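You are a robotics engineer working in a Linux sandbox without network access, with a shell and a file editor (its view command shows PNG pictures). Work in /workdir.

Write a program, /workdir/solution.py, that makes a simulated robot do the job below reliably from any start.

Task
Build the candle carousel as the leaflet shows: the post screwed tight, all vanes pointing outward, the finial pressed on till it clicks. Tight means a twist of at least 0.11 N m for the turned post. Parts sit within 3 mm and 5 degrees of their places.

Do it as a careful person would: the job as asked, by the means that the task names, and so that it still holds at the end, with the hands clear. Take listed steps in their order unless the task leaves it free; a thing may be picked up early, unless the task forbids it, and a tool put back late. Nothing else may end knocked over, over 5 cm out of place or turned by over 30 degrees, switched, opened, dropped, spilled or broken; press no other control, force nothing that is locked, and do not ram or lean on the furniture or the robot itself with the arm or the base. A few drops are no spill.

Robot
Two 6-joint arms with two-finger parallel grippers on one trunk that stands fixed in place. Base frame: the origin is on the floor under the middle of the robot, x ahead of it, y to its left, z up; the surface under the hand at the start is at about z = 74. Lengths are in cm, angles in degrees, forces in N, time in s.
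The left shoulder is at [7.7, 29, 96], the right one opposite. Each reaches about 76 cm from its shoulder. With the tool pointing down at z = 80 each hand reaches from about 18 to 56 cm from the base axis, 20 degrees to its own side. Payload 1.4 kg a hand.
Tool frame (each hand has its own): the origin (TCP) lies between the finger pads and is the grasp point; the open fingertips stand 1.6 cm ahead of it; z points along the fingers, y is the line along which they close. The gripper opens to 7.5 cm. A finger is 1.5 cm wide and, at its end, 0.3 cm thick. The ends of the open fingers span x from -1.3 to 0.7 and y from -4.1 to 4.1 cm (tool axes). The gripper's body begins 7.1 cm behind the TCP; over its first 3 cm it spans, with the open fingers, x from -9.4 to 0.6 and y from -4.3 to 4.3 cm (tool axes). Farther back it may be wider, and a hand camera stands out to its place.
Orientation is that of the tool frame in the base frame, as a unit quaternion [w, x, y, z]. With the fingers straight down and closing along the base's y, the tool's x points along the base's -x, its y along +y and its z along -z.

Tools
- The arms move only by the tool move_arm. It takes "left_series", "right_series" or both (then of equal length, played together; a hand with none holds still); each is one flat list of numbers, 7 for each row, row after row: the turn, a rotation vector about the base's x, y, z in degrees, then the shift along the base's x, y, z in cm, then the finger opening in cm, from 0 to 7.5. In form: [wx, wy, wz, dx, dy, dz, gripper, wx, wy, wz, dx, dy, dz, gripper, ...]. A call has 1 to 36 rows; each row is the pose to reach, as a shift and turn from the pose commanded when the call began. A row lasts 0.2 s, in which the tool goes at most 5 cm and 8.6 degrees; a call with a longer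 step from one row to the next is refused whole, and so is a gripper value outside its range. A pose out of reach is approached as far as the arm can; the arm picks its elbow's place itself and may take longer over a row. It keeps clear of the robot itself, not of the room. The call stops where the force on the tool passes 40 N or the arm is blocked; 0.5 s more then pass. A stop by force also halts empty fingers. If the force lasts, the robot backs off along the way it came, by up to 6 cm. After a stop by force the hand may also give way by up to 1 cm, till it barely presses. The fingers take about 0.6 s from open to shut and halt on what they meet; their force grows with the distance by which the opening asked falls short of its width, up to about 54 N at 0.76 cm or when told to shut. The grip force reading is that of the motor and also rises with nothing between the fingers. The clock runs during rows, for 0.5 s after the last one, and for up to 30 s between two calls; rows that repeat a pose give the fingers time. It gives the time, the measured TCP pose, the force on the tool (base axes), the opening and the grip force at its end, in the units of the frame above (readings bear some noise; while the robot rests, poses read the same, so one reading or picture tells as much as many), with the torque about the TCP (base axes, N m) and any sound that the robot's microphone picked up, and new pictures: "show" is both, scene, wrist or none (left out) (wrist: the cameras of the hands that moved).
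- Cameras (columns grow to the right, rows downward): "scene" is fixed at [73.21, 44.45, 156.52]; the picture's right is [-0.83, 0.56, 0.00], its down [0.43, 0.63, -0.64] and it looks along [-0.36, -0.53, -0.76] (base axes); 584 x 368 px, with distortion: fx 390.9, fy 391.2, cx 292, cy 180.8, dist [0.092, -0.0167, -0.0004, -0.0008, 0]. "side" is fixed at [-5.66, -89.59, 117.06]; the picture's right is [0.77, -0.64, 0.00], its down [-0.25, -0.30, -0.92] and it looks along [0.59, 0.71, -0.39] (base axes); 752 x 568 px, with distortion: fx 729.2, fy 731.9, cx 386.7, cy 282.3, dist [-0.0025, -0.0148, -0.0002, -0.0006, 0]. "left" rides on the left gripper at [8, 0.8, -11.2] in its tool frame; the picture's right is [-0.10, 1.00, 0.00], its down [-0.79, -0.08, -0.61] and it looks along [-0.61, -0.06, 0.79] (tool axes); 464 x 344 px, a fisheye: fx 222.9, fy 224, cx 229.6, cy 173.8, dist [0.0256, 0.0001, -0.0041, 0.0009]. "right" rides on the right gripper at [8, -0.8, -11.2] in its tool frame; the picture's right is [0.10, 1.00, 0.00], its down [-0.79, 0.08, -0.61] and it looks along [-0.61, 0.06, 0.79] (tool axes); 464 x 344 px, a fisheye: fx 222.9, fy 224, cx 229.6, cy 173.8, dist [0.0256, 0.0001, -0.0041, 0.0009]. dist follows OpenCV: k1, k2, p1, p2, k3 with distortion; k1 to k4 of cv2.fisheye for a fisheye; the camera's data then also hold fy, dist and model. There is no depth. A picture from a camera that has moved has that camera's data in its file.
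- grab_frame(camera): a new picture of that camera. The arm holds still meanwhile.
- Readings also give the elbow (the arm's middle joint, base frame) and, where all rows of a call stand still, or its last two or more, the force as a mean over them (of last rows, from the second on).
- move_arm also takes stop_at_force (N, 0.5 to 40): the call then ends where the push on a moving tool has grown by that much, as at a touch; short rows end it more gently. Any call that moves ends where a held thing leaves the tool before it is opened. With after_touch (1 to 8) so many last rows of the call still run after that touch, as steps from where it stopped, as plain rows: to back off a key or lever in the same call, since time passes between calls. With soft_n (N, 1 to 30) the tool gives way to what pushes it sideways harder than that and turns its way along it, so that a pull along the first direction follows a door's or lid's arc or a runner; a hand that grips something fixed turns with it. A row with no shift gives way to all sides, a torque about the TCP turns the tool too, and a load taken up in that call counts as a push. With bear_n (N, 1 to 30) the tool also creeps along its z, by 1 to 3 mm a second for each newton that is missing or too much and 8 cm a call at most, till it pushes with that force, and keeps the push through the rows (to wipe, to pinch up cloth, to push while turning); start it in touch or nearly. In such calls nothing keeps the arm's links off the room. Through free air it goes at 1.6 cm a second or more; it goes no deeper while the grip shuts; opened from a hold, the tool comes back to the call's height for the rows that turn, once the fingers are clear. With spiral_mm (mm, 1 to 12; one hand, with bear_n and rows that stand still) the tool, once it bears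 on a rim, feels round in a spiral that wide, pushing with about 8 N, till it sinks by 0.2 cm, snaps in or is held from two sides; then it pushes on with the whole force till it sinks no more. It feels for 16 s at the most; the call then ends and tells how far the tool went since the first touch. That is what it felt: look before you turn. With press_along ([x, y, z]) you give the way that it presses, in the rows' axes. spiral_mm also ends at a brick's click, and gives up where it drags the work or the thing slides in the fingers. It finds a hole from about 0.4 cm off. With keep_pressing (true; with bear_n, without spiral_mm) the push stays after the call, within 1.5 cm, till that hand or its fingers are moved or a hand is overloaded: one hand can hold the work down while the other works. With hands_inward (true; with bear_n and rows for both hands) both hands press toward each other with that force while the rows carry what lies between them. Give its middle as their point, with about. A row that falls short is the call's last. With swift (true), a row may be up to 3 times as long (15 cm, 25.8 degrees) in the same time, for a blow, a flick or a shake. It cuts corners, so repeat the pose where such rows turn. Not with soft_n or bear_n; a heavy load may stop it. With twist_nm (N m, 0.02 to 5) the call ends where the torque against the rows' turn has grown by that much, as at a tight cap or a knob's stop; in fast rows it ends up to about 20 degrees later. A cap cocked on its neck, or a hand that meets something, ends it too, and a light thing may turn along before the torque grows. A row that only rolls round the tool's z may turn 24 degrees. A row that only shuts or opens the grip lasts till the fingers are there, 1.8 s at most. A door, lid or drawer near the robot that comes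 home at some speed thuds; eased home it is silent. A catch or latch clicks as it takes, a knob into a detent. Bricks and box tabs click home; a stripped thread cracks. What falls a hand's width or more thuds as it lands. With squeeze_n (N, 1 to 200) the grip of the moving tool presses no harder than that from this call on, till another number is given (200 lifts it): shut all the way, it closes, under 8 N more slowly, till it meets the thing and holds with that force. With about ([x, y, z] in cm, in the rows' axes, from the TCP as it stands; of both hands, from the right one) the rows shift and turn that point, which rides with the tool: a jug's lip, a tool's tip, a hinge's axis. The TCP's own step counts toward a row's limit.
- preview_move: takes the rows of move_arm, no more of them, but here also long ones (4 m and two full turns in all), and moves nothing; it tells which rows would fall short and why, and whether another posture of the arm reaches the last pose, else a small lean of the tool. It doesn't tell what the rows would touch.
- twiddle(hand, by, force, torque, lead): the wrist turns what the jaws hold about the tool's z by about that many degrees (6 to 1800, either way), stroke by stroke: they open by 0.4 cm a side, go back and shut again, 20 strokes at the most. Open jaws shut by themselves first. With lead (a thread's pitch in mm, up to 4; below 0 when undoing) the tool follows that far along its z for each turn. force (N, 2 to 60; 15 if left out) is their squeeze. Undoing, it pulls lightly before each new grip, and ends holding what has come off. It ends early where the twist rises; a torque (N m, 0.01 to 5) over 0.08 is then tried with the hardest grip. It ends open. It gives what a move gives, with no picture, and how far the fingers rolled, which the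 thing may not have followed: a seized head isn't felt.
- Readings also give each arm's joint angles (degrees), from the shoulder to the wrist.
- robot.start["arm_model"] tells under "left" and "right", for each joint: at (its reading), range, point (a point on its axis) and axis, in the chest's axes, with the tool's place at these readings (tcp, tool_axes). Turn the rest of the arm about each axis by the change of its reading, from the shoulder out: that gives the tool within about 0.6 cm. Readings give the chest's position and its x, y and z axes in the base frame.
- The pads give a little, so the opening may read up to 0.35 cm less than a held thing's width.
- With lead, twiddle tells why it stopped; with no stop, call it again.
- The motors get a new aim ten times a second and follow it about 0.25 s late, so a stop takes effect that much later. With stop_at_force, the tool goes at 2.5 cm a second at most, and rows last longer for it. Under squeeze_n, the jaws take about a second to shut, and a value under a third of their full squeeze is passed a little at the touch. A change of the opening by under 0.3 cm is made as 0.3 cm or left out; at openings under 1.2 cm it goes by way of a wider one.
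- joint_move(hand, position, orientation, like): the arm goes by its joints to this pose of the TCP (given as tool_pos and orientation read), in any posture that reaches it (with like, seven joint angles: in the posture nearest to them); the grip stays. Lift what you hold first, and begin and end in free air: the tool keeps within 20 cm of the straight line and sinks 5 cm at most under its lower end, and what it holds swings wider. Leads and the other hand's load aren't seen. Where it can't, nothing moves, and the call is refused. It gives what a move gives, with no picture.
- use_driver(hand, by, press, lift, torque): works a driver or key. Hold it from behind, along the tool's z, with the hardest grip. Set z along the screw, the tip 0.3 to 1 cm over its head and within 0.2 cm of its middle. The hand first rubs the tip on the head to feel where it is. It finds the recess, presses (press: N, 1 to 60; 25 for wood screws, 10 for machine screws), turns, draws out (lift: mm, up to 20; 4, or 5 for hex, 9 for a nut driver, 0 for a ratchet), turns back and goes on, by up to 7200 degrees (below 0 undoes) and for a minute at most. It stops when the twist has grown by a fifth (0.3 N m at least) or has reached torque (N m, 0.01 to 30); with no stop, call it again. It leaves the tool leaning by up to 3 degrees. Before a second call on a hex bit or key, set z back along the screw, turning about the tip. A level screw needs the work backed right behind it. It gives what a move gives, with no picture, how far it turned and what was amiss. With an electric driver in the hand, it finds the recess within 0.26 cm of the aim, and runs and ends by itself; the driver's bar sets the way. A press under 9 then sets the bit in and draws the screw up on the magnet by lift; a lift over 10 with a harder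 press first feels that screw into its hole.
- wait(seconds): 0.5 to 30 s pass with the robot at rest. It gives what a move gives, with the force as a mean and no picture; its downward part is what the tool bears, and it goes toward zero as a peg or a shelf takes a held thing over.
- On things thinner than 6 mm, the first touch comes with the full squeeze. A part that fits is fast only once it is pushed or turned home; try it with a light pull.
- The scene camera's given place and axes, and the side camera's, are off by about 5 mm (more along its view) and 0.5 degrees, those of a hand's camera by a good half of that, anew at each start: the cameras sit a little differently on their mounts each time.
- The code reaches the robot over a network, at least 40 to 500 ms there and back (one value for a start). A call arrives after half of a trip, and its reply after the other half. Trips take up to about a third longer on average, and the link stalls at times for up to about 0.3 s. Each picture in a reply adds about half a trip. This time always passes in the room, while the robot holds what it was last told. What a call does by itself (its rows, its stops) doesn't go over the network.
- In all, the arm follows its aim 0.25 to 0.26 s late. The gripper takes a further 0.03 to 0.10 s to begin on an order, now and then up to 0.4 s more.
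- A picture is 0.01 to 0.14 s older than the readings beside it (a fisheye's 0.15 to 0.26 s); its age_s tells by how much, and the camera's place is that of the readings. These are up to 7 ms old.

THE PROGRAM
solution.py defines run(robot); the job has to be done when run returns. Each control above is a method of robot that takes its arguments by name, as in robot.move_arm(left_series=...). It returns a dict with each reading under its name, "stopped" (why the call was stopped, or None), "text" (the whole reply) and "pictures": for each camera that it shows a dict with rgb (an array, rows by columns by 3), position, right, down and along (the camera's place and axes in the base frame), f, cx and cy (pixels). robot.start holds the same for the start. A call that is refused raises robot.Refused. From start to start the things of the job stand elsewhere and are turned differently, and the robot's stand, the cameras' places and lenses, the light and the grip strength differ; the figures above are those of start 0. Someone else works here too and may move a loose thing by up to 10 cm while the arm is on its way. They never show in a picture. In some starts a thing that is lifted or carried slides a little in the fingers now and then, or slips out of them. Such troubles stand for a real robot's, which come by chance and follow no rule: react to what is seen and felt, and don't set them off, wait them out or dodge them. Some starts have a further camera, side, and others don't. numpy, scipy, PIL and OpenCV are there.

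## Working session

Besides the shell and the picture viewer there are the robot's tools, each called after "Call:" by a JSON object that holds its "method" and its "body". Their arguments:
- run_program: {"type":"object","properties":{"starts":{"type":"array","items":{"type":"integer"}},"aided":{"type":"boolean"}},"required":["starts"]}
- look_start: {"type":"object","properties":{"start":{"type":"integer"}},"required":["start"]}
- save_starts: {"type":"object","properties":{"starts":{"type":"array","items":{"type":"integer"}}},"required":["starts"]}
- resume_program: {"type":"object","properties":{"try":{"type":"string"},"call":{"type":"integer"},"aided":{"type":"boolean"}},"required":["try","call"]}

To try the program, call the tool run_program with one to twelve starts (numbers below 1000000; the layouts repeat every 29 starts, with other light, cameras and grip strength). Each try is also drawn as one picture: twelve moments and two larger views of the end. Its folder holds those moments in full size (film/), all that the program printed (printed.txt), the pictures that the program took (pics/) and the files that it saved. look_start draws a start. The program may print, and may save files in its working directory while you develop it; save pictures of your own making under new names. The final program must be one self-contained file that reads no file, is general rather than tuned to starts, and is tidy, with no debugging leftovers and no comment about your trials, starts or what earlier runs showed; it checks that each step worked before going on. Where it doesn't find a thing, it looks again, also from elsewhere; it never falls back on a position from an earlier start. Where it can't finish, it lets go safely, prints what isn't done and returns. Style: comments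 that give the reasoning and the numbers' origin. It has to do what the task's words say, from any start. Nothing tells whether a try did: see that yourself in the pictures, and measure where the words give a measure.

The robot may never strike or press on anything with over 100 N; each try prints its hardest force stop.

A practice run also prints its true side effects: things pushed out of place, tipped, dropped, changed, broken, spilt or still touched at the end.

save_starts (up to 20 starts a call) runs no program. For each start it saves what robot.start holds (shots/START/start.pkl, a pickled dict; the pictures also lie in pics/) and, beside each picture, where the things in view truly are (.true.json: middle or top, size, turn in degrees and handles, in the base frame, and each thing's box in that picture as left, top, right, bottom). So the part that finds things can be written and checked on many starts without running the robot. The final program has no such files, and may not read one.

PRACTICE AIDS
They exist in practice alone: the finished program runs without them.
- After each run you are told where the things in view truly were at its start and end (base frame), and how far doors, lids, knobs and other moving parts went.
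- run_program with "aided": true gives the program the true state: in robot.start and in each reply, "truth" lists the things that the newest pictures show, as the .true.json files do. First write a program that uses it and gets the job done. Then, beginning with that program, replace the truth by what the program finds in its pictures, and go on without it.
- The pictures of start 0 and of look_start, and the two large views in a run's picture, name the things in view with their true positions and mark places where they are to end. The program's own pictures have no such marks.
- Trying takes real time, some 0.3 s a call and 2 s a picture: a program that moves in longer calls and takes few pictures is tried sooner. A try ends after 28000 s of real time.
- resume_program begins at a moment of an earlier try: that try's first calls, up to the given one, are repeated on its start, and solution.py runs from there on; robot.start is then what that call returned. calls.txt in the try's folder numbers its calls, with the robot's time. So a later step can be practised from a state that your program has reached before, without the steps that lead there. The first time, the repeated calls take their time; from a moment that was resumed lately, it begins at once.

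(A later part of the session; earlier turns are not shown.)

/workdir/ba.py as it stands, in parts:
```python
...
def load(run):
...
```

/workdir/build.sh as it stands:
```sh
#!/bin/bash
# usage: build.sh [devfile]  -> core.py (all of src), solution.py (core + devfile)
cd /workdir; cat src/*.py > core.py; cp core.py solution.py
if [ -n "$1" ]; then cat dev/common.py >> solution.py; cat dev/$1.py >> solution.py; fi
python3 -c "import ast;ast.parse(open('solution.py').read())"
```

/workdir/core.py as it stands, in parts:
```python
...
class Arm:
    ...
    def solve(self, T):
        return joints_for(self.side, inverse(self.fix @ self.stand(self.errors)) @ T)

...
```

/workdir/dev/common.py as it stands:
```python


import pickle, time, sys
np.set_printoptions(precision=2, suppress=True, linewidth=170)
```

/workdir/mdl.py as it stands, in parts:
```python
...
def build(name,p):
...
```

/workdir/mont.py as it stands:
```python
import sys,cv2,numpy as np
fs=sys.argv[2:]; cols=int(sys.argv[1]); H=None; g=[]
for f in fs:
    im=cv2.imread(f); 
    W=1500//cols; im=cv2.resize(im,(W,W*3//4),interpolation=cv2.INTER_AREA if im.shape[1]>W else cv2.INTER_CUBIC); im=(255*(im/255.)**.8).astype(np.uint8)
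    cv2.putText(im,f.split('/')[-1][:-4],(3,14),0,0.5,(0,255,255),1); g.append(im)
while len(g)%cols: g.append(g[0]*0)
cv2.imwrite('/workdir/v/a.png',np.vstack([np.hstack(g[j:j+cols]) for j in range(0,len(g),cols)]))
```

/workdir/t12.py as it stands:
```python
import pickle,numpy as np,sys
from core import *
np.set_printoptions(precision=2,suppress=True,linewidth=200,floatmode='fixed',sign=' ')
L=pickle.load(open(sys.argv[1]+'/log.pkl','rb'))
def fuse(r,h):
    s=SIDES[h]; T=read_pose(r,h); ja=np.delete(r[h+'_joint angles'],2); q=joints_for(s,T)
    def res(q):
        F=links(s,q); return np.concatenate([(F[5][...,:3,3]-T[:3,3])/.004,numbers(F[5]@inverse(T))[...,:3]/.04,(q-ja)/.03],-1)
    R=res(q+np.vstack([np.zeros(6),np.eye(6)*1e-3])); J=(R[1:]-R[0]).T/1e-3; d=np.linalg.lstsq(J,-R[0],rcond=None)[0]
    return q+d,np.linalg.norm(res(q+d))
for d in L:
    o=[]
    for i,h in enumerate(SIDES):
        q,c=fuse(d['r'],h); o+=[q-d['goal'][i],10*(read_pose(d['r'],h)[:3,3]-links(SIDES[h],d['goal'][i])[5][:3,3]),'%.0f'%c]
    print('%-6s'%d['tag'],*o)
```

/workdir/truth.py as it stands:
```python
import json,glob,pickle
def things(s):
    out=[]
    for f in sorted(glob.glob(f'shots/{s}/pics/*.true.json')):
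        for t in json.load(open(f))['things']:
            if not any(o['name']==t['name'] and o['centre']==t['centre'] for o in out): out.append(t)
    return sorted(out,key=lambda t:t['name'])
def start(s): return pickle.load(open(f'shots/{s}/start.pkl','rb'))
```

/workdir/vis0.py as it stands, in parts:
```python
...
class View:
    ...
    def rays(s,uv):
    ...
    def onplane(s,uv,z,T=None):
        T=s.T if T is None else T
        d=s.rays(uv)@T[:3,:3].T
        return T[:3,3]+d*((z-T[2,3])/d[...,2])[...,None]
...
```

```bash
cd /workdir; python3 t12.py runs/009_start0
```

```text
far    [ 0.44 -1.20 -1.11  1.76 -0.06  1.48] [-2.40 -3.50 12.20] 2 [-0.41 -1.80 -0.34  2.14  0.99  1.39] [-0.80 -6.10 12.10] 2
b1n1   [ 0.06  0.38  0.62 -0.11  0.17  0.17] [-2.90  1.50 -5.20] 2 [-0.02  0.00  0.79  0.07  0.27 -0.12] [-3.90 -3.20 -4.30] 3
b1n1   [ 0.16  0.70  0.10 -0.03  0.24  0.21] [-1.30  0.10 -4.90] 2 [ 0.60  0.15  0.63 -0.05  0.48  0.40] [-5.30  1.20 -4.50] 2
b1n1   [ 0.32  0.60 -0.54  0.65  0.24  0.55] [-1.32 -1.41 -1.55] 4 [ 0.30  0.20  0.55 -0.13  0.45  0.38] [-3.57 -0.42 -4.28] 3
b1n1   [ 0.13  0.50  0.04  0.20 -0.11  0.23] [-2.08 -0.50 -3.46] 2 [ 0.46  0.55 -0.28  0.49  0.30  0.55] [-2.83  2.02 -3.33] 2
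b1n1   [ 0.18  0.15  0.90 -0.23  0.14  0.28] [-4.00  1.00 -5.00] 2 [ 0.18  0.53 -0.21  0.28  0.27  0.19] [-1.20  0.20 -3.30] 3
wait   [ 0.18  0.18  0.91 -0.25  0.14  0.28] [-4.00  1.00 -5.20] 2 [ 0.18  0.56 -0.23  0.29  0.27  0.19] [-1.20  0.20 -3.40] 2
b1n3   [-0.04  0.32  0.62 -0.04  0.05  0.02] [-2.90  2.00 -4.90] 2 [ 0.22  0.25  0.12  0.28  0.18  0.11] [-2.70  0.00 -2.90] 4
b1n3   [ 0.10  0.16  0.29  0.01  0.04  0.09] [-1.80  0.30 -2.30] 3 [ 0.13  0.20  0.43 -0.36  0.27  0.44] [-1.70 -0.30 -3.40] 3
b1n3   [ 0.22  0.30  0.05  0.05  0.11  0.45] [-1.42 -0.91 -2.15] 4 [ 0.12  0.56  0.06  0.05  0.15 -0.09] [-1.67 -0.42 -4.58] 2
b1n3   [ 0.13  0.52  0.11  0.16  0.16  0.10] [-1.78  0.40 -3.86] 2 [ 0.22  0.67  0.24  0.00  0.13  0.24] [-3.23  0.02 -6.33] 4
b1n3   [ 0.07  0.18  0.18  0.06  0.09  0.11] [-1.40  0.40 -2.00] 3 [ 0.28  0.53  0.36 -0.35  0.57  0.32] [-2.00 -0.20 -5.50] 2
wait   [ 0.07  0.18  0.20  0.06  0.06  0.07] [-1.50  0.40 -2.10] 2 [ 0.28  0.53  0.41 -0.39  0.57  0.32] [-2.10 -0.20 -5.70] 3
b1n8   [ 0.10  0.30  0.20 -0.06  0.06  0.30] [-1.30 -0.10 -2.80] 2 [ 0.42  0.32  0.31 -0.08  0.67  0.31] [-2.80  0.30 -4.10] 4
b1n8   [-0.04  0.08  0.49 -0.15 -0.04  0.29] [-1.80  0.90 -2.70] 2 [ 0.08  0.25  0.42 -0.18  0.19  0.10] [-2.10 -0.90 -3.90] 3
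b1n8   [ 0.00  0.14  0.49 -0.22 -0.07 -0.02] [-1.72  0.69 -3.05] 2 [ 0.09  0.34  0.12  0.25 -0.04 -0.00] [-2.57 -0.42 -3.48] 2
b1n8   [ 0.09  0.39  0.11  0.17  0.09  0.31] [-1.78  0.30 -3.06] 2 [ 0.36  0.23  0.66 -0.42  0.38  0.33] [-3.43  0.42 -4.73] 2
b1n8   [ 0.18  0.16  0.59 -0.32  0.24  0.28] [-2.00  0.30 -3.60] 2 [ 0.34  0.40  0.23 -0.05  0.57  0.51] [-2.50  0.20 -4.30] 2
wait   [ 0.18  0.18  0.60 -0.30  0.23  0.28] [-2.20  0.30 -3.80] 3 [ 0.35  0.40  0.25 -0.04  0.57  0.51] [-2.70  0.20 -4.40] 1
b.5n2  [ 0.06  0.29  0.51 -0.32 -0.11  0.18] [-1.90  0.00 -4.10] 2 [ 0.43  0.28  0.38  0.00  0.65  0.66] [-3.60  0.30 -4.20] 3
b.5n2  [-0.06 -0.19  1.02 -0.33 -0.12  0.08] [-3.40  1.80 -3.40] 3 [ 0.12  0.42  0.44 -0.07  0.25  0.12] [-3.00 -1.20 -5.40] 2
b.5n2  [ 0.36  0.28  0.73 -0.35  0.25  0.55] [-3.42 -0.51 -5.05] 3 [ 0.08  0.75  0.29  0.02  0.15  0.25] [-3.17 -1.22 -7.08] 3
b.5n2  [ 0.00 -0.09  0.94 -0.50 -0.05  0.21] [-2.58  1.00 -3.56] 1 [ 0.21  0.33  0.62 -0.31  0.42  0.26] [-3.13 -0.88 -5.43] 3
b.5n2  [-0.05 -0.08  0.90 -0.45 -0.15 -0.09] [-2.50  1.30 -3.50] 3 [ 0.14  0.51  0.08 -0.01  0.30  0.29] [-1.60 -0.30 -4.30] 3
wait   [-0.05 -0.08  0.92 -0.45 -0.15 -0.09] [-2.60  1.30 -3.60] 3 [ 0.13  0.54  0.08  0.00  0.26  0.30] [-1.70 -0.30 -4.50] 3
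b1n3r  [ 0.05  0.09  0.60 -0.16 -0.07  0.07] [-2.60  0.70 -3.30] 3 [ 0.12  0.45 -0.11  0.38  0.17  0.04] [-1.80 -0.40 -3.30] 3
b1n3r  [ 0.09  0.06  0.82 -0.21 -0.03  0.09] [-3.50  1.00 -4.10] 2 [ 0.19  0.23  0.50 -0.20  0.21  0.31] [-2.90 -0.30 -4.10] 4
b1n3r  [ 0.07 -0.11  0.89 -0.44 -0.08  0.17] [-2.82  0.59 -3.25] 2 [ 0.13  0.10  0.54 -0.16  0.16  0.39] [-2.97 -0.62 -3.38] 2
b1n3r  [ 0.19 -0.04  0.30  0.24  0.11  0.51] [-2.88  0.00 -1.26] 4 [ 0.34  0.47  0.37 -0.21  0.46  0.44] [-2.93  0.32 -5.33] 2
b1n3r  [ 0.11 -0.17  0.92 -0.35 -0.05  0.09] [-3.30  0.70 -3.10] 2 [ 0.30  0.42 -0.02  0.05  0.31  0.11] [-1.60  0.90 -3.20] 3
wait   [ 0.10 -0.17  0.93 -0.35 -0.05  0.08] [-3.30  0.80 -3.10] 2 [ 0.29  0.42 -0.01  0.06  0.31  0.10] [-1.60  0.80 -3.20] 3
b2n4   [ 0.24  0.13  0.43  0.16  0.20  0.19] [-3.30  0.40 -2.90] 3 [-0.01  0.49  0.34 -0.16  0.18  0.12] [-1.90 -1.50 -5.30] 1
b2n4   [ 0.02 -0.03  0.59 -0.05 -0.07  0.22] [-2.80  0.90 -2.50] 2 [ 0.31 -0.02  0.71 -0.26  0.46  0.40] [-3.60 -0.30 -3.40] 3
b2n4   [ 0.16  0.45  0.04  0.10  0.13  0.36] [-1.42 -0.31 -3.05] 2 [ 0.29  0.34  0.20  0.01  0.44  0.20] [-2.27  0.08 -3.68] 3
b2n4   [-0.02  0.22  0.18  0.14 -0.20  0.00] [-1.78  0.40 -2.26] 3 [ 0.40  0.69 -0.06 -0.06  0.61  0.32] [-1.43  1.02 -4.93] 4
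b2n4   [ 0.32  0.20  0.62 -0.03  0.04  0.41] [-4.10 -0.50 -4.10] 1 [ 0.32  0.62  0.18 -0.12  0.18  0.43] [-2.80  1.10 -5.40] 2
wait   [ 0.38  0.22  0.62 -0.04  0.16  0.52] [-4.10 -0.60 -4.20] 2 [ 0.39  0.65  0.18 -0.13  0.47  0.43] [-2.70  0.80 -5.80] 3
dith   [ 0.11  0.48  0.10 -0.14  0.22  0.08] [-0.50  0.10 -3.50] 2 [ 0.27  0.48 -0.15  0.35  0.31  0.21] [-2.00  0.50 -3.30] 3
dith   [ 0.05  0.53 -0.06  0.01  0.09  0.00] [-0.30  0.10 -3.10] 4 [-0.05  0.40  0.40 -0.25  0.11 -0.01] [-1.60 -1.60 -4.80] 4
dith   [-0.19  0.21  0.50 -0.09  0.01 -0.05] [-1.62  2.39 -3.55] 4 [ 0.15  0.74 -0.16 -0.05  0.27  0.20] [-0.57  0.28 -4.68] 2
dith   [ 0.12  0.37  0.73 -0.24  0.15  0.10] [-3.08  1.10 -5.66] 3 [ 0.26  0.41  0.24  0.17  0.29  0.13] [-3.23 -0.18 -4.63] 3
dith   [-0.03  0.58  0.21 -0.22  0.15 -0.03] [-0.40  1.00 -4.60] 2 [ 0.11  0.38  0.28 -0.05  0.18  0.10] [-2.20 -0.70 -4.30] 2
dith2  [ 0.11  0.00  0.68 -0.08  0.08 -0.02] [-3.10  1.10 -3.10] 3 [ 0.20  0.67  0.36 -0.03  0.18  0.09] [-3.60 -0.60 -6.90] 1
dith2  [ 0.02  0.26 -0.04  0.12  0.04 -0.07] [-0.50  0.30 -1.50] 3 [ 0.21  0.01  0.45 -0.15  0.27  0.21] [-2.40 -0.10 -2.30] 1
dith2  [-0.01  0.46 -0.12  0.07  0.05  0.07] [-0.02  0.19 -2.35] 2 [ 0.08  0.52 -0.08  0.47  0.16 -0.03] [-2.27 -1.02 -4.08] 3
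dith2  [-0.06  0.26  0.41 -0.01 -0.02 -0.08] [-1.98  1.50 -3.56] 2 [ 0.18  0.57 -0.15  0.19  0.28  0.11] [-1.23  0.12 -3.83] 3
dith2  [-0.13  0.26 -0.20  0.27  0.05 -0.09] [ 0.20  1.10 -0.80] 2 [ 0.22  0.85 -0.40  0.18  0.29  0.13] [-0.50  0.80 -4.60] 3
j4     [-0.09  0.23 -0.18  0.26  0.65 -0.12] [ 0.88  2.48 -0.71] 2 [ 0.03  0.81 -0.36  0.15  0.77  0.11] [ 0.93 -1.65 -4.54] 2
j4     [-0.09  0.25 -0.21  0.28  0.55 -0.12] [ 0.74  2.23 -0.70] 2 [ 0.03  0.80 -0.35  0.17  0.67  0.11] [ 0.68 -1.50 -4.51] 1
j4     [-0.18  0.22 -0.19  0.27  0.43 -0.17] [ 0.91  2.47 -0.60] 2 [ 0.03  0.81 -0.35  0.16  0.57  0.11] [ 0.54 -1.25 -4.58] 1
j4     [-0.15  0.23 -0.18  0.26  0.36 -0.11] [ 0.67  2.11 -0.70] 2 [ 0.11  0.81 -0.37  0.23  0.55  0.03] [ 0.09 -0.70 -4.55] 3
j4     [-0.15  0.22 -0.17  0.27  0.26 -0.10] [ 0.44  1.86 -0.70] 2 [ 0.11  0.81 -0.37  0.23  0.45  0.03] [-0.05 -0.45 -4.53] 3
j4     [-0.06  0.21 -0.16  0.26  0.28 -0.12] [ 0.20  1.40 -0.70] 3 [ 0.10  0.81 -0.38  0.23  0.35  0.03] [-0.10 -0.30 -4.50] 3
j4     [-0.06  0.20 -0.15  0.27  0.18 -0.12] [-0.04  1.24 -0.70] 3 [ 0.15  0.81 -0.38  0.24  0.49  0.10] [-0.15 -0.25 -4.47] 3
j4     [-0.13  0.20 -0.11  0.25  0.06 -0.10] [-0.07  1.29 -0.80] 2 [ 0.11  0.82 -0.39  0.23  0.37  0.09] [-0.09 -0.20 -4.45] 3
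j4     [-0.16  0.19 -0.11  0.26 -0.03 -0.12] [-0.11  1.33 -0.80] 3 [ 0.10  0.81 -0.39  0.23  0.27  0.09] [-0.13 -0.05 -4.32] 3
j4     [-0.16  0.20 -0.10  0.25 -0.13 -0.12] [-0.24  1.07 -0.90] 3 [ 0.01  0.81 -0.38  0.24  0.16  0.10] [-0.08 -0.39 -4.40] 3
j4     [-0.16  0.19 -0.07  0.27 -0.26 -0.11] [-0.68  0.82 -1.01] 2 [ 0.08  0.81 -0.38  0.24  0.28  0.10] [-0.12 -0.24 -4.37] 3
j4     [-0.00  0.20 -0.07  0.27  0.15 -0.12] [-0.61  0.96 -1.01] 1 [ 0.07  0.79 -0.38  0.25  0.25  0.09] [-0.17 -0.19 -4.25] 3
j4     [-0.08  0.20 -0.08  0.24  0.15 -0.11] [-0.25  1.30 -1.01] 2 [ 0.07  0.80 -0.38  0.21  0.30  0.11] [-0.01 -0.24 -4.32] 3
j4     [-0.08  0.19 -0.06  0.25  0.06 -0.11] [-0.48  1.15 -1.02] 3 [ 0.05  0.79 -0.37  0.22  0.20  0.10] [-0.16 -0.18 -4.30] 3
relax  [-0.18  0.22 -0.06  0.26  0.74 -0.13] [ 0.70  3.50 -1.20] 2 [ 0.10  0.82 -0.36  0.21  0.89  0.09] [ 0.60 -1.60 -4.70] 3
j3     [-0.07  0.10 -0.12  0.67 -0.15 -0.00] [-2.07  1.14 -0.38] 3 [ 0.13  0.03 -0.02  0.62 -0.11  0.01] [-2.79  0.03 -0.89] 3
j3     [-0.07  0.10 -0.12  0.57 -0.15 -0.00] [-1.68  0.93 -0.34] 3 [ 0.13  0.03 -0.02  0.51 -0.11  0.01] [-2.41  0.22 -0.75] 3
j3     [-0.08  0.07 -0.06  0.44 -0.15 -0.00] [-1.38  0.83 -0.30] 3 [ 0.05  0.02 -0.01  0.41 -0.12 -0.02] [-1.83 -0.08 -0.61] 3
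j3     [-0.09  0.07 -0.06  0.34 -0.15 -0.01] [-0.99  0.72 -0.27] 2 [ 0.07  0.03 -0.02  0.33 -0.13 -0.01] [-1.56  0.21 -0.47] 1
j3     [-0.10  0.06 -0.05  0.24 -0.15 -0.01] [-0.59  0.61 -0.23] 2 [ 0.15  0.02 -0.01  0.24 -0.05 -0.08] [-1.48  0.71 -0.44] 2
j3     [-0.02  0.08 -0.05  0.15 -0.14 -0.04] [-0.50 -0.00 -0.30] 3 [ 0.22  0.02 -0.00  0.13 -0.03 -0.00] [-1.40  1.30 -0.30] 2
j3     [-0.06  0.08 -0.05  0.06 -0.10 -0.00] [-0.01  0.09 -0.27] 2 [ 0.07  0.03 -0.01  0.10 -0.13 -0.01] [-0.82  0.60 -0.26] 3
j3     [-0.02  0.07 -0.04 -0.05 -0.15 -0.03] [ 0.19 -0.42 -0.23] 3 [ 0.13  0.03 -0.02  0.02 -0.11 -0.03] [-0.64  1.09 -0.13] 2
j3     [-0.01  0.06 -0.03 -0.14 -0.15 -0.03] [ 0.48 -0.63 -0.20] 3 [ 0.09  0.02 -0.00 -0.08 -0.13 -0.04] [-0.26  1.09  0.00] 3
j3     [-0.07  0.06 -0.02 -0.24 -0.14 -0.00] [ 0.98 -0.43 -0.17] 2 [ 0.16  0.01  0.00 -0.18 -0.12 -0.02] [-0.18  1.68  0.14] 2
j3     [-0.08  0.05 -0.02 -0.34 -0.14 -0.01] [ 1.37 -0.54 -0.14] 3 [ 0.11  0.05 -0.03  0.21 -0.12 -0.08] [-1.20  0.68 -0.43] 3
j3     [-0.09  0.07 -0.02  0.12 -0.14 -0.07] [-0.33  0.45 -0.41] 3 [ 0.15 -0.01  0.00  0.30 -0.09 -0.02] [-1.82  0.67 -0.30] 4
j3     [-0.01  0.06  0.00  0.06 -0.12 -0.02] [-0.44 -0.06 -0.38] 3 [ 0.15 -0.01  0.00  0.20 -0.09 -0.02] [-1.44  0.87 -0.17] 4
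j3     [-0.03  0.03  0.05 -0.07 -0.13 -0.09] [-0.04 -0.07 -0.36] 2 [ 0.12 -0.02  0.01  0.10 -0.09 -0.09] [-0.96  0.76 -0.04] 4
relax  [-0.06  0.17  0.07  0.85  0.78 -0.13] [-2.40  4.40 -1.60] 3 [ 0.16  0.75 -0.29  1.03  0.89  0.09] [-2.90 -2.90 -5.60] 4
j0     [ 0.41  0.06 -0.08  0.01 -0.00  0.07] [-0.98 -2.61 -0.00] 3 [ 0.32  0.07 -0.12  0.10 -0.13  0.05] [-1.29  2.56  0.00] 3
j0     [ 0.41  0.05 -0.05  0.03  0.01  0.08] [-1.21 -2.47 -0.10] 2 [ 0.30  0.08 -0.12  0.10 -0.11  0.06] [-1.18  2.37  0.00] 4
j0     [ 0.34  0.03 -0.05  0.03 -0.04  0.02] [-1.03 -2.13 -0.00] 3 [ 0.28  0.09 -0.13  0.09 -0.12  0.02] [-1.06  2.28 -0.10] 3
j0     [ 0.30  0.03 -0.04  0.04 -0.03  0.09] [-0.95 -1.88 -0.00] 3 [ 0.25  0.11 -0.13  0.08 -0.12  0.03] [-0.94  2.08 -0.20] 3
j0     [ 0.25  0.04 -0.03  0.03 -0.04  0.10] [-0.88 -1.64 -0.10] 3 [ 0.20  0.10 -0.12  0.08 -0.13  0.03] [-0.82  1.79 -0.20] 3
j0     [ 0.20  0.04 -0.03  0.03 -0.04  0.10] [-0.70 -1.30 -0.10] 3 [ 0.14  0.10 -0.12  0.08 -0.13  0.03] [-0.60  1.40 -0.20] 3
j0     [ 0.15  0.04 -0.03  0.04 -0.04  0.10] [-0.62 -1.06 -0.10] 3 [ 0.11  0.08 -0.08  0.05 -0.14  0.00] [-0.48  1.11 -0.20] 3
j0     [ 0.18  0.05 -0.04  0.02 -0.03  0.09] [-0.54 -1.22 -0.10] 2 [ 0.06  0.11 -0.12  0.08 -0.14  0.01] [-0.26  0.82 -0.20] 4
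j0     [ 0.14  0.04 -0.04  0.03 -0.03  0.10] [-0.47 -0.98 -0.10] 2 [ 0.04  0.13 -0.14  0.06 -0.15  0.03] [-0.14  0.83 -0.30] 2
j0     [ 0.08  0.04 -0.04  0.03 -0.03  0.10] [-0.29 -0.64 -0.10] 2 [ 0.05  0.10 -0.13  0.08 -0.14  0.05] [-0.22  0.83 -0.10] 2
j0     [ 0.03  0.02 -0.02  0.01 -0.01  0.10] [-0.11 -0.29 -0.10] 3 [ 0.13  0.06 -0.09  0.05 -0.14  0.04] [-0.50  1.34  0.00] 2
j0     [ 0.07  0.02 -0.02  0.04 -0.04  0.09] [-0.33 -0.55 -0.00] 2 [ 0.23  0.09 -0.11  0.03 -0.11  0.05] [-0.77  2.05 -0.10] 2
j0     [ 0.02  0.01 -0.02  0.05 -0.04  0.09] [-0.25 -0.21 -0.00] 2 [ 0.21  0.10 -0.10  0.03 -0.05  0.07] [-0.65  1.76 -0.20] 2
j0     [-0.03  0.01 -0.02  0.04 -0.05  0.10] [-0.07  0.03 -0.00] 2 [ 0.26  0.06 -0.07  0.05 -0.05  0.05] [-1.03  1.97 -0.10] 2
relax  [ 0.26  0.15  0.11  0.90  0.74 -0.09] [-3.80  2.60 -1.70] 3 [ 0.89  0.75 -0.25  0.99  0.85  0.11] [-5.80  2.10 -5.70] 3
```

```bash
cd /workdir
cat > t8.py <<'E'
from truth import *
import numpy as np
for s in range(29):
    T=things(s); tp=[t for t in T if 'taper' in t['name']]; tx=np.median([t['centre'][0] for t in tp]); y0=min(t['centre'][1] for t in tp)
    o=[(t['name'].split()[-1],t['tilt'],round(t['centre'][0]-tx),round(t['centre'][1]-y0),t['centre'][2],t['yaw']) for t in T if (t['tilt'] not in(0,82,83)) or ('wooden' in t['name'] and t['centre'][2]!=75.3) or ('socket' in t['name'] and t['centre'][2]>75.7)]
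    print(s,*o, set(t['name'] for t in T)-{'brass candle socket','round carousel base','small red taper','vane hub','wooden vane'} or '')
E
python3 t8.py; python3 mont.py 4 shots/{1,4,5,8,10,11,14,15,17,20,22,27}/pics/*scene.png
```

```text
0 ('vane', 29, -12, -60, 75.8, -33.0) 
1 ('socket', 6, -13, 5, 75.7, 67.0) ('vane', 2, -5, -39, 76.4, 0.0) 
2 
3 ('vane', 2, -5, -60, 76.4, 0.0) 
4 ('socket', 6, -13, 1, 75.7, 11.0) ('vane', 2, -5, -34, 76.4, 0.0) 
5 ('vane', 2, -5, -39, 76.4, 0.0) ('vane', 2, -5, -44, 76.4, 0.0) 
6 
7 
8 ('socket', 6, -13, 15, 75.7, -100.0) ('vane', 2, -5, -44, 76.4, 0.0) 
9 ('vane', 2, -5, -60, 76.4, 0.0) 
10 ('socket', 14, -6, 2, 75.8, -145.0) ('vane', 2, -5, -49, 76.4, 0.0) 
11 ('vane', 41, -5, -57, 74.8, 73.0) 
12 ('socket', 16, -6, 22, 75.8, 65.0) ('vane', 15, -12, -40, 75.0, -98.0) ('vane', 12, -6, -52, 75.2, 88.0) 
13 ('vane', 2, -5, -44, 76.4, 0.0) 
14 
15 ('vane', 28, -6, -55, 75.8, 117.0) 
16 
17 ('vane', 14, -12, -50, 75.3, -90.0) 
18 ('vane', 29, -13, -47, 75.8, -38.0) 
19 
20 ('vane', 2, -5, -39, 76.4, 0.0) 
21 
22 
23 ('vane', 2, -5, -34, 76.4, 0.0) 
24 
25 ('vane', 2, -5, -34, 76.4, 0.0) ('vane', 2, -5, -39, 76.4, 0.0) 
26 ('vane', 45, -5, -65, 74.8, -30.0) 
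27 ('vane', 2, -5, -60, 76.4, 0.0) 
28 
```

View /workdir/v/a.png

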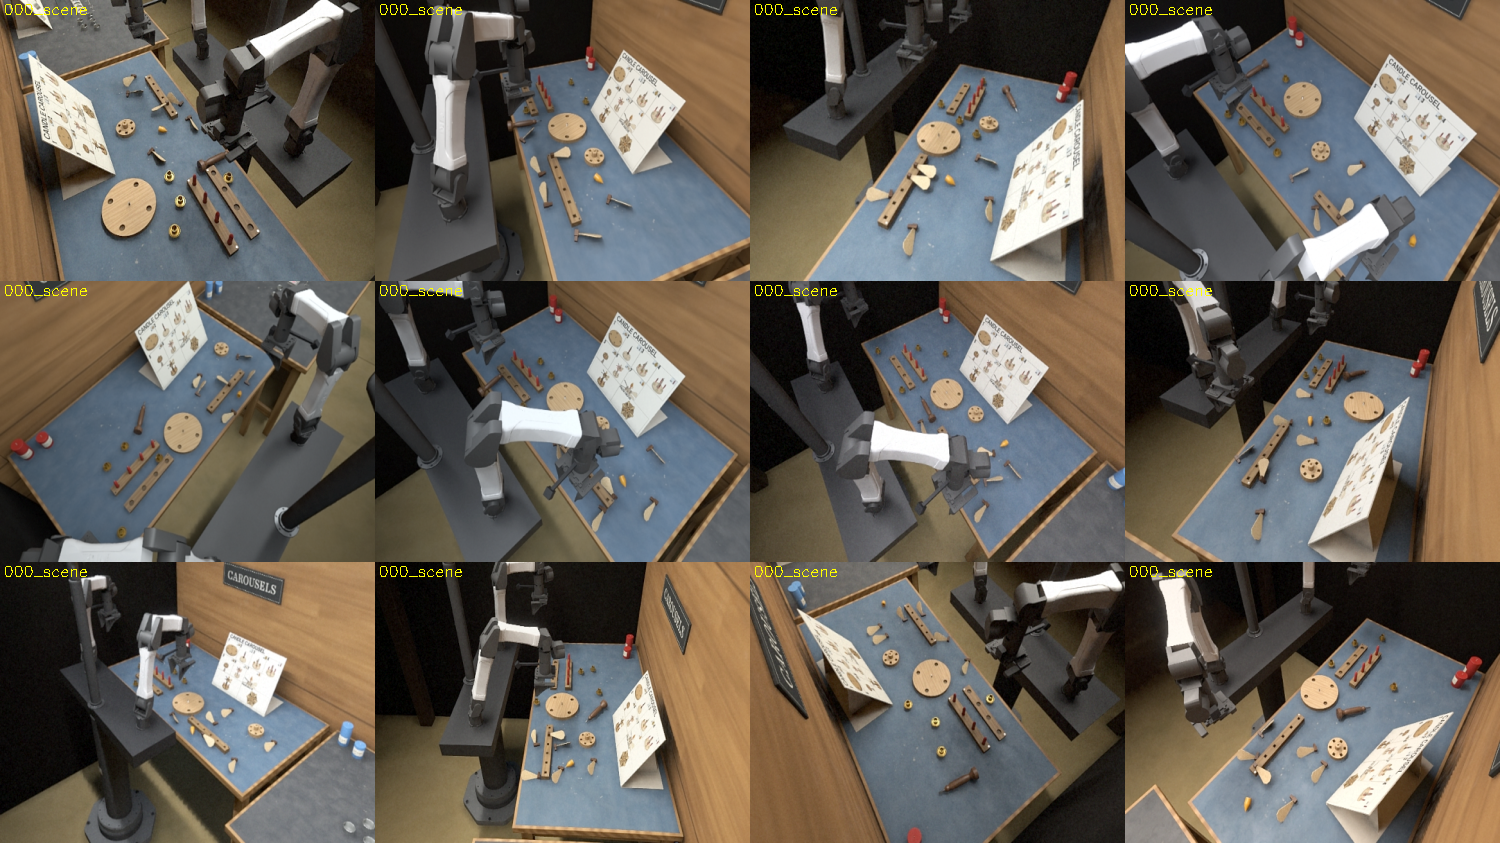

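```bash
cd /workdir; cat > t11.py <<'E'
from vis0 import *
import pickle
d=pickle.load(open('shots/0/start.pkl','rb')); v=View(d['pictures']['side']); s=View(d['pictures']['scene'])
def tri(a,b):
    A=np.zeros((3,3)); B=np.zeros(3)
    for w,p in((v,a),(s,b)):
        r=w.T[:3,:3]@w.rays(np.array(p,float)); P=np.eye(3)-np.outer(r,r); A+=P; B+=P@w.T[:3,3]
    return np.linalg.solve(A,B)-[25.6,-10.8,74]
print(tri((520,88),(53,200)),tri((439,267),(173,240)),tri((663,377),(137,135)), s.onplane(np.array([[90.,277]]),74)-[25.6,-10.8,74], v.onplane(np.array([[327.,183],[310,180]]),74)-[25.6,-10.8,74])
E
python3 t11.py; python3 -c "
import pickle;p=pickle.load(open('ba2.pkl','rb'))[2];print({k:round(float(v),2) for k,v in p.items()})"
```

```text
[58.2045492  -3.07327477 27.14619381] [43.11738634 -2.11883411  1.16073584] [ 37.88549898 -43.12688591   1.13752881] [[61.84148224 -4.36124046  0.        ]] [[61.21425505 53.85135156  0.        ]
 [59.73650849 58.50331946  0.        ]]
{'bR': 9.51, 'bH': 1.7, 'bhr': 7.21, 'bha': 0.92, 'bsr': 0.21, 'bsH': 3.0, 'hR': 4.2, 'hH': 1.79, 'hbr': 1.19, 'hbH': 3.89, 'hpr': 0.37, 'hpH': 4.74, 'hhr': 3.1, 'hha': 0.54, 'vrL': 15.0, 'vrW': 1.79, 'vrH': 2.11, 'vra': 0.54, 'srL': 13.53, 'srW': 2.02, 'srH': 1.52, 'sra': 1.02, 'trL': 13.5, 'trW': 1.8, 'trH': 2.08, 'tR': 0.67, 'tH': 5.45, 'tH2': 6.23, 'tr2': 0.53, 'sr0': 0.5, 'sz0': 1.12, 'srd': 1.88, 'szd': 1.34, 'src': 0.84, 'sH': 3.18, 'sri': 0.72, 'va': 0.69, 'vb': 0.59, 'vH': 1.72, 'vp': 0.47, 'vD': 1.43, 'vz': 0.83, 'vang': 0.55, 'vt': 0.1, 'w0': 0.52, 'x1': 6.58, 'w1': 2.07, 'x2': 7.77, 'w2': 1.48, 'x3': 8.27, 'pr0': 2.09, 'pz1': 1.42, 'pr2': 0.88, 'pz2': 3.01, 'pr3': 1.31, 'pz3': 4.93, 'pr4': 1.32, 'pz4': 11.15, 'pr5': 0.99, 'pz5': 12.33, 'pr6': 1.07, 'pz6': 13.4, 'pr7': 0.23, 'pz7': 14.17, 'pr8':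 0.22, 'pz8': 16.76, 'fr0': 1.03, 'fr1': 1.18, 'fz1': 1.97, 'fr2': 0.62, 'fz2': 3.6, 'fz3': 4.41, 'tx0': 25.58, 'tx1': 92.5, 'ty0': -75.71, 'ty1': 53.9}
```

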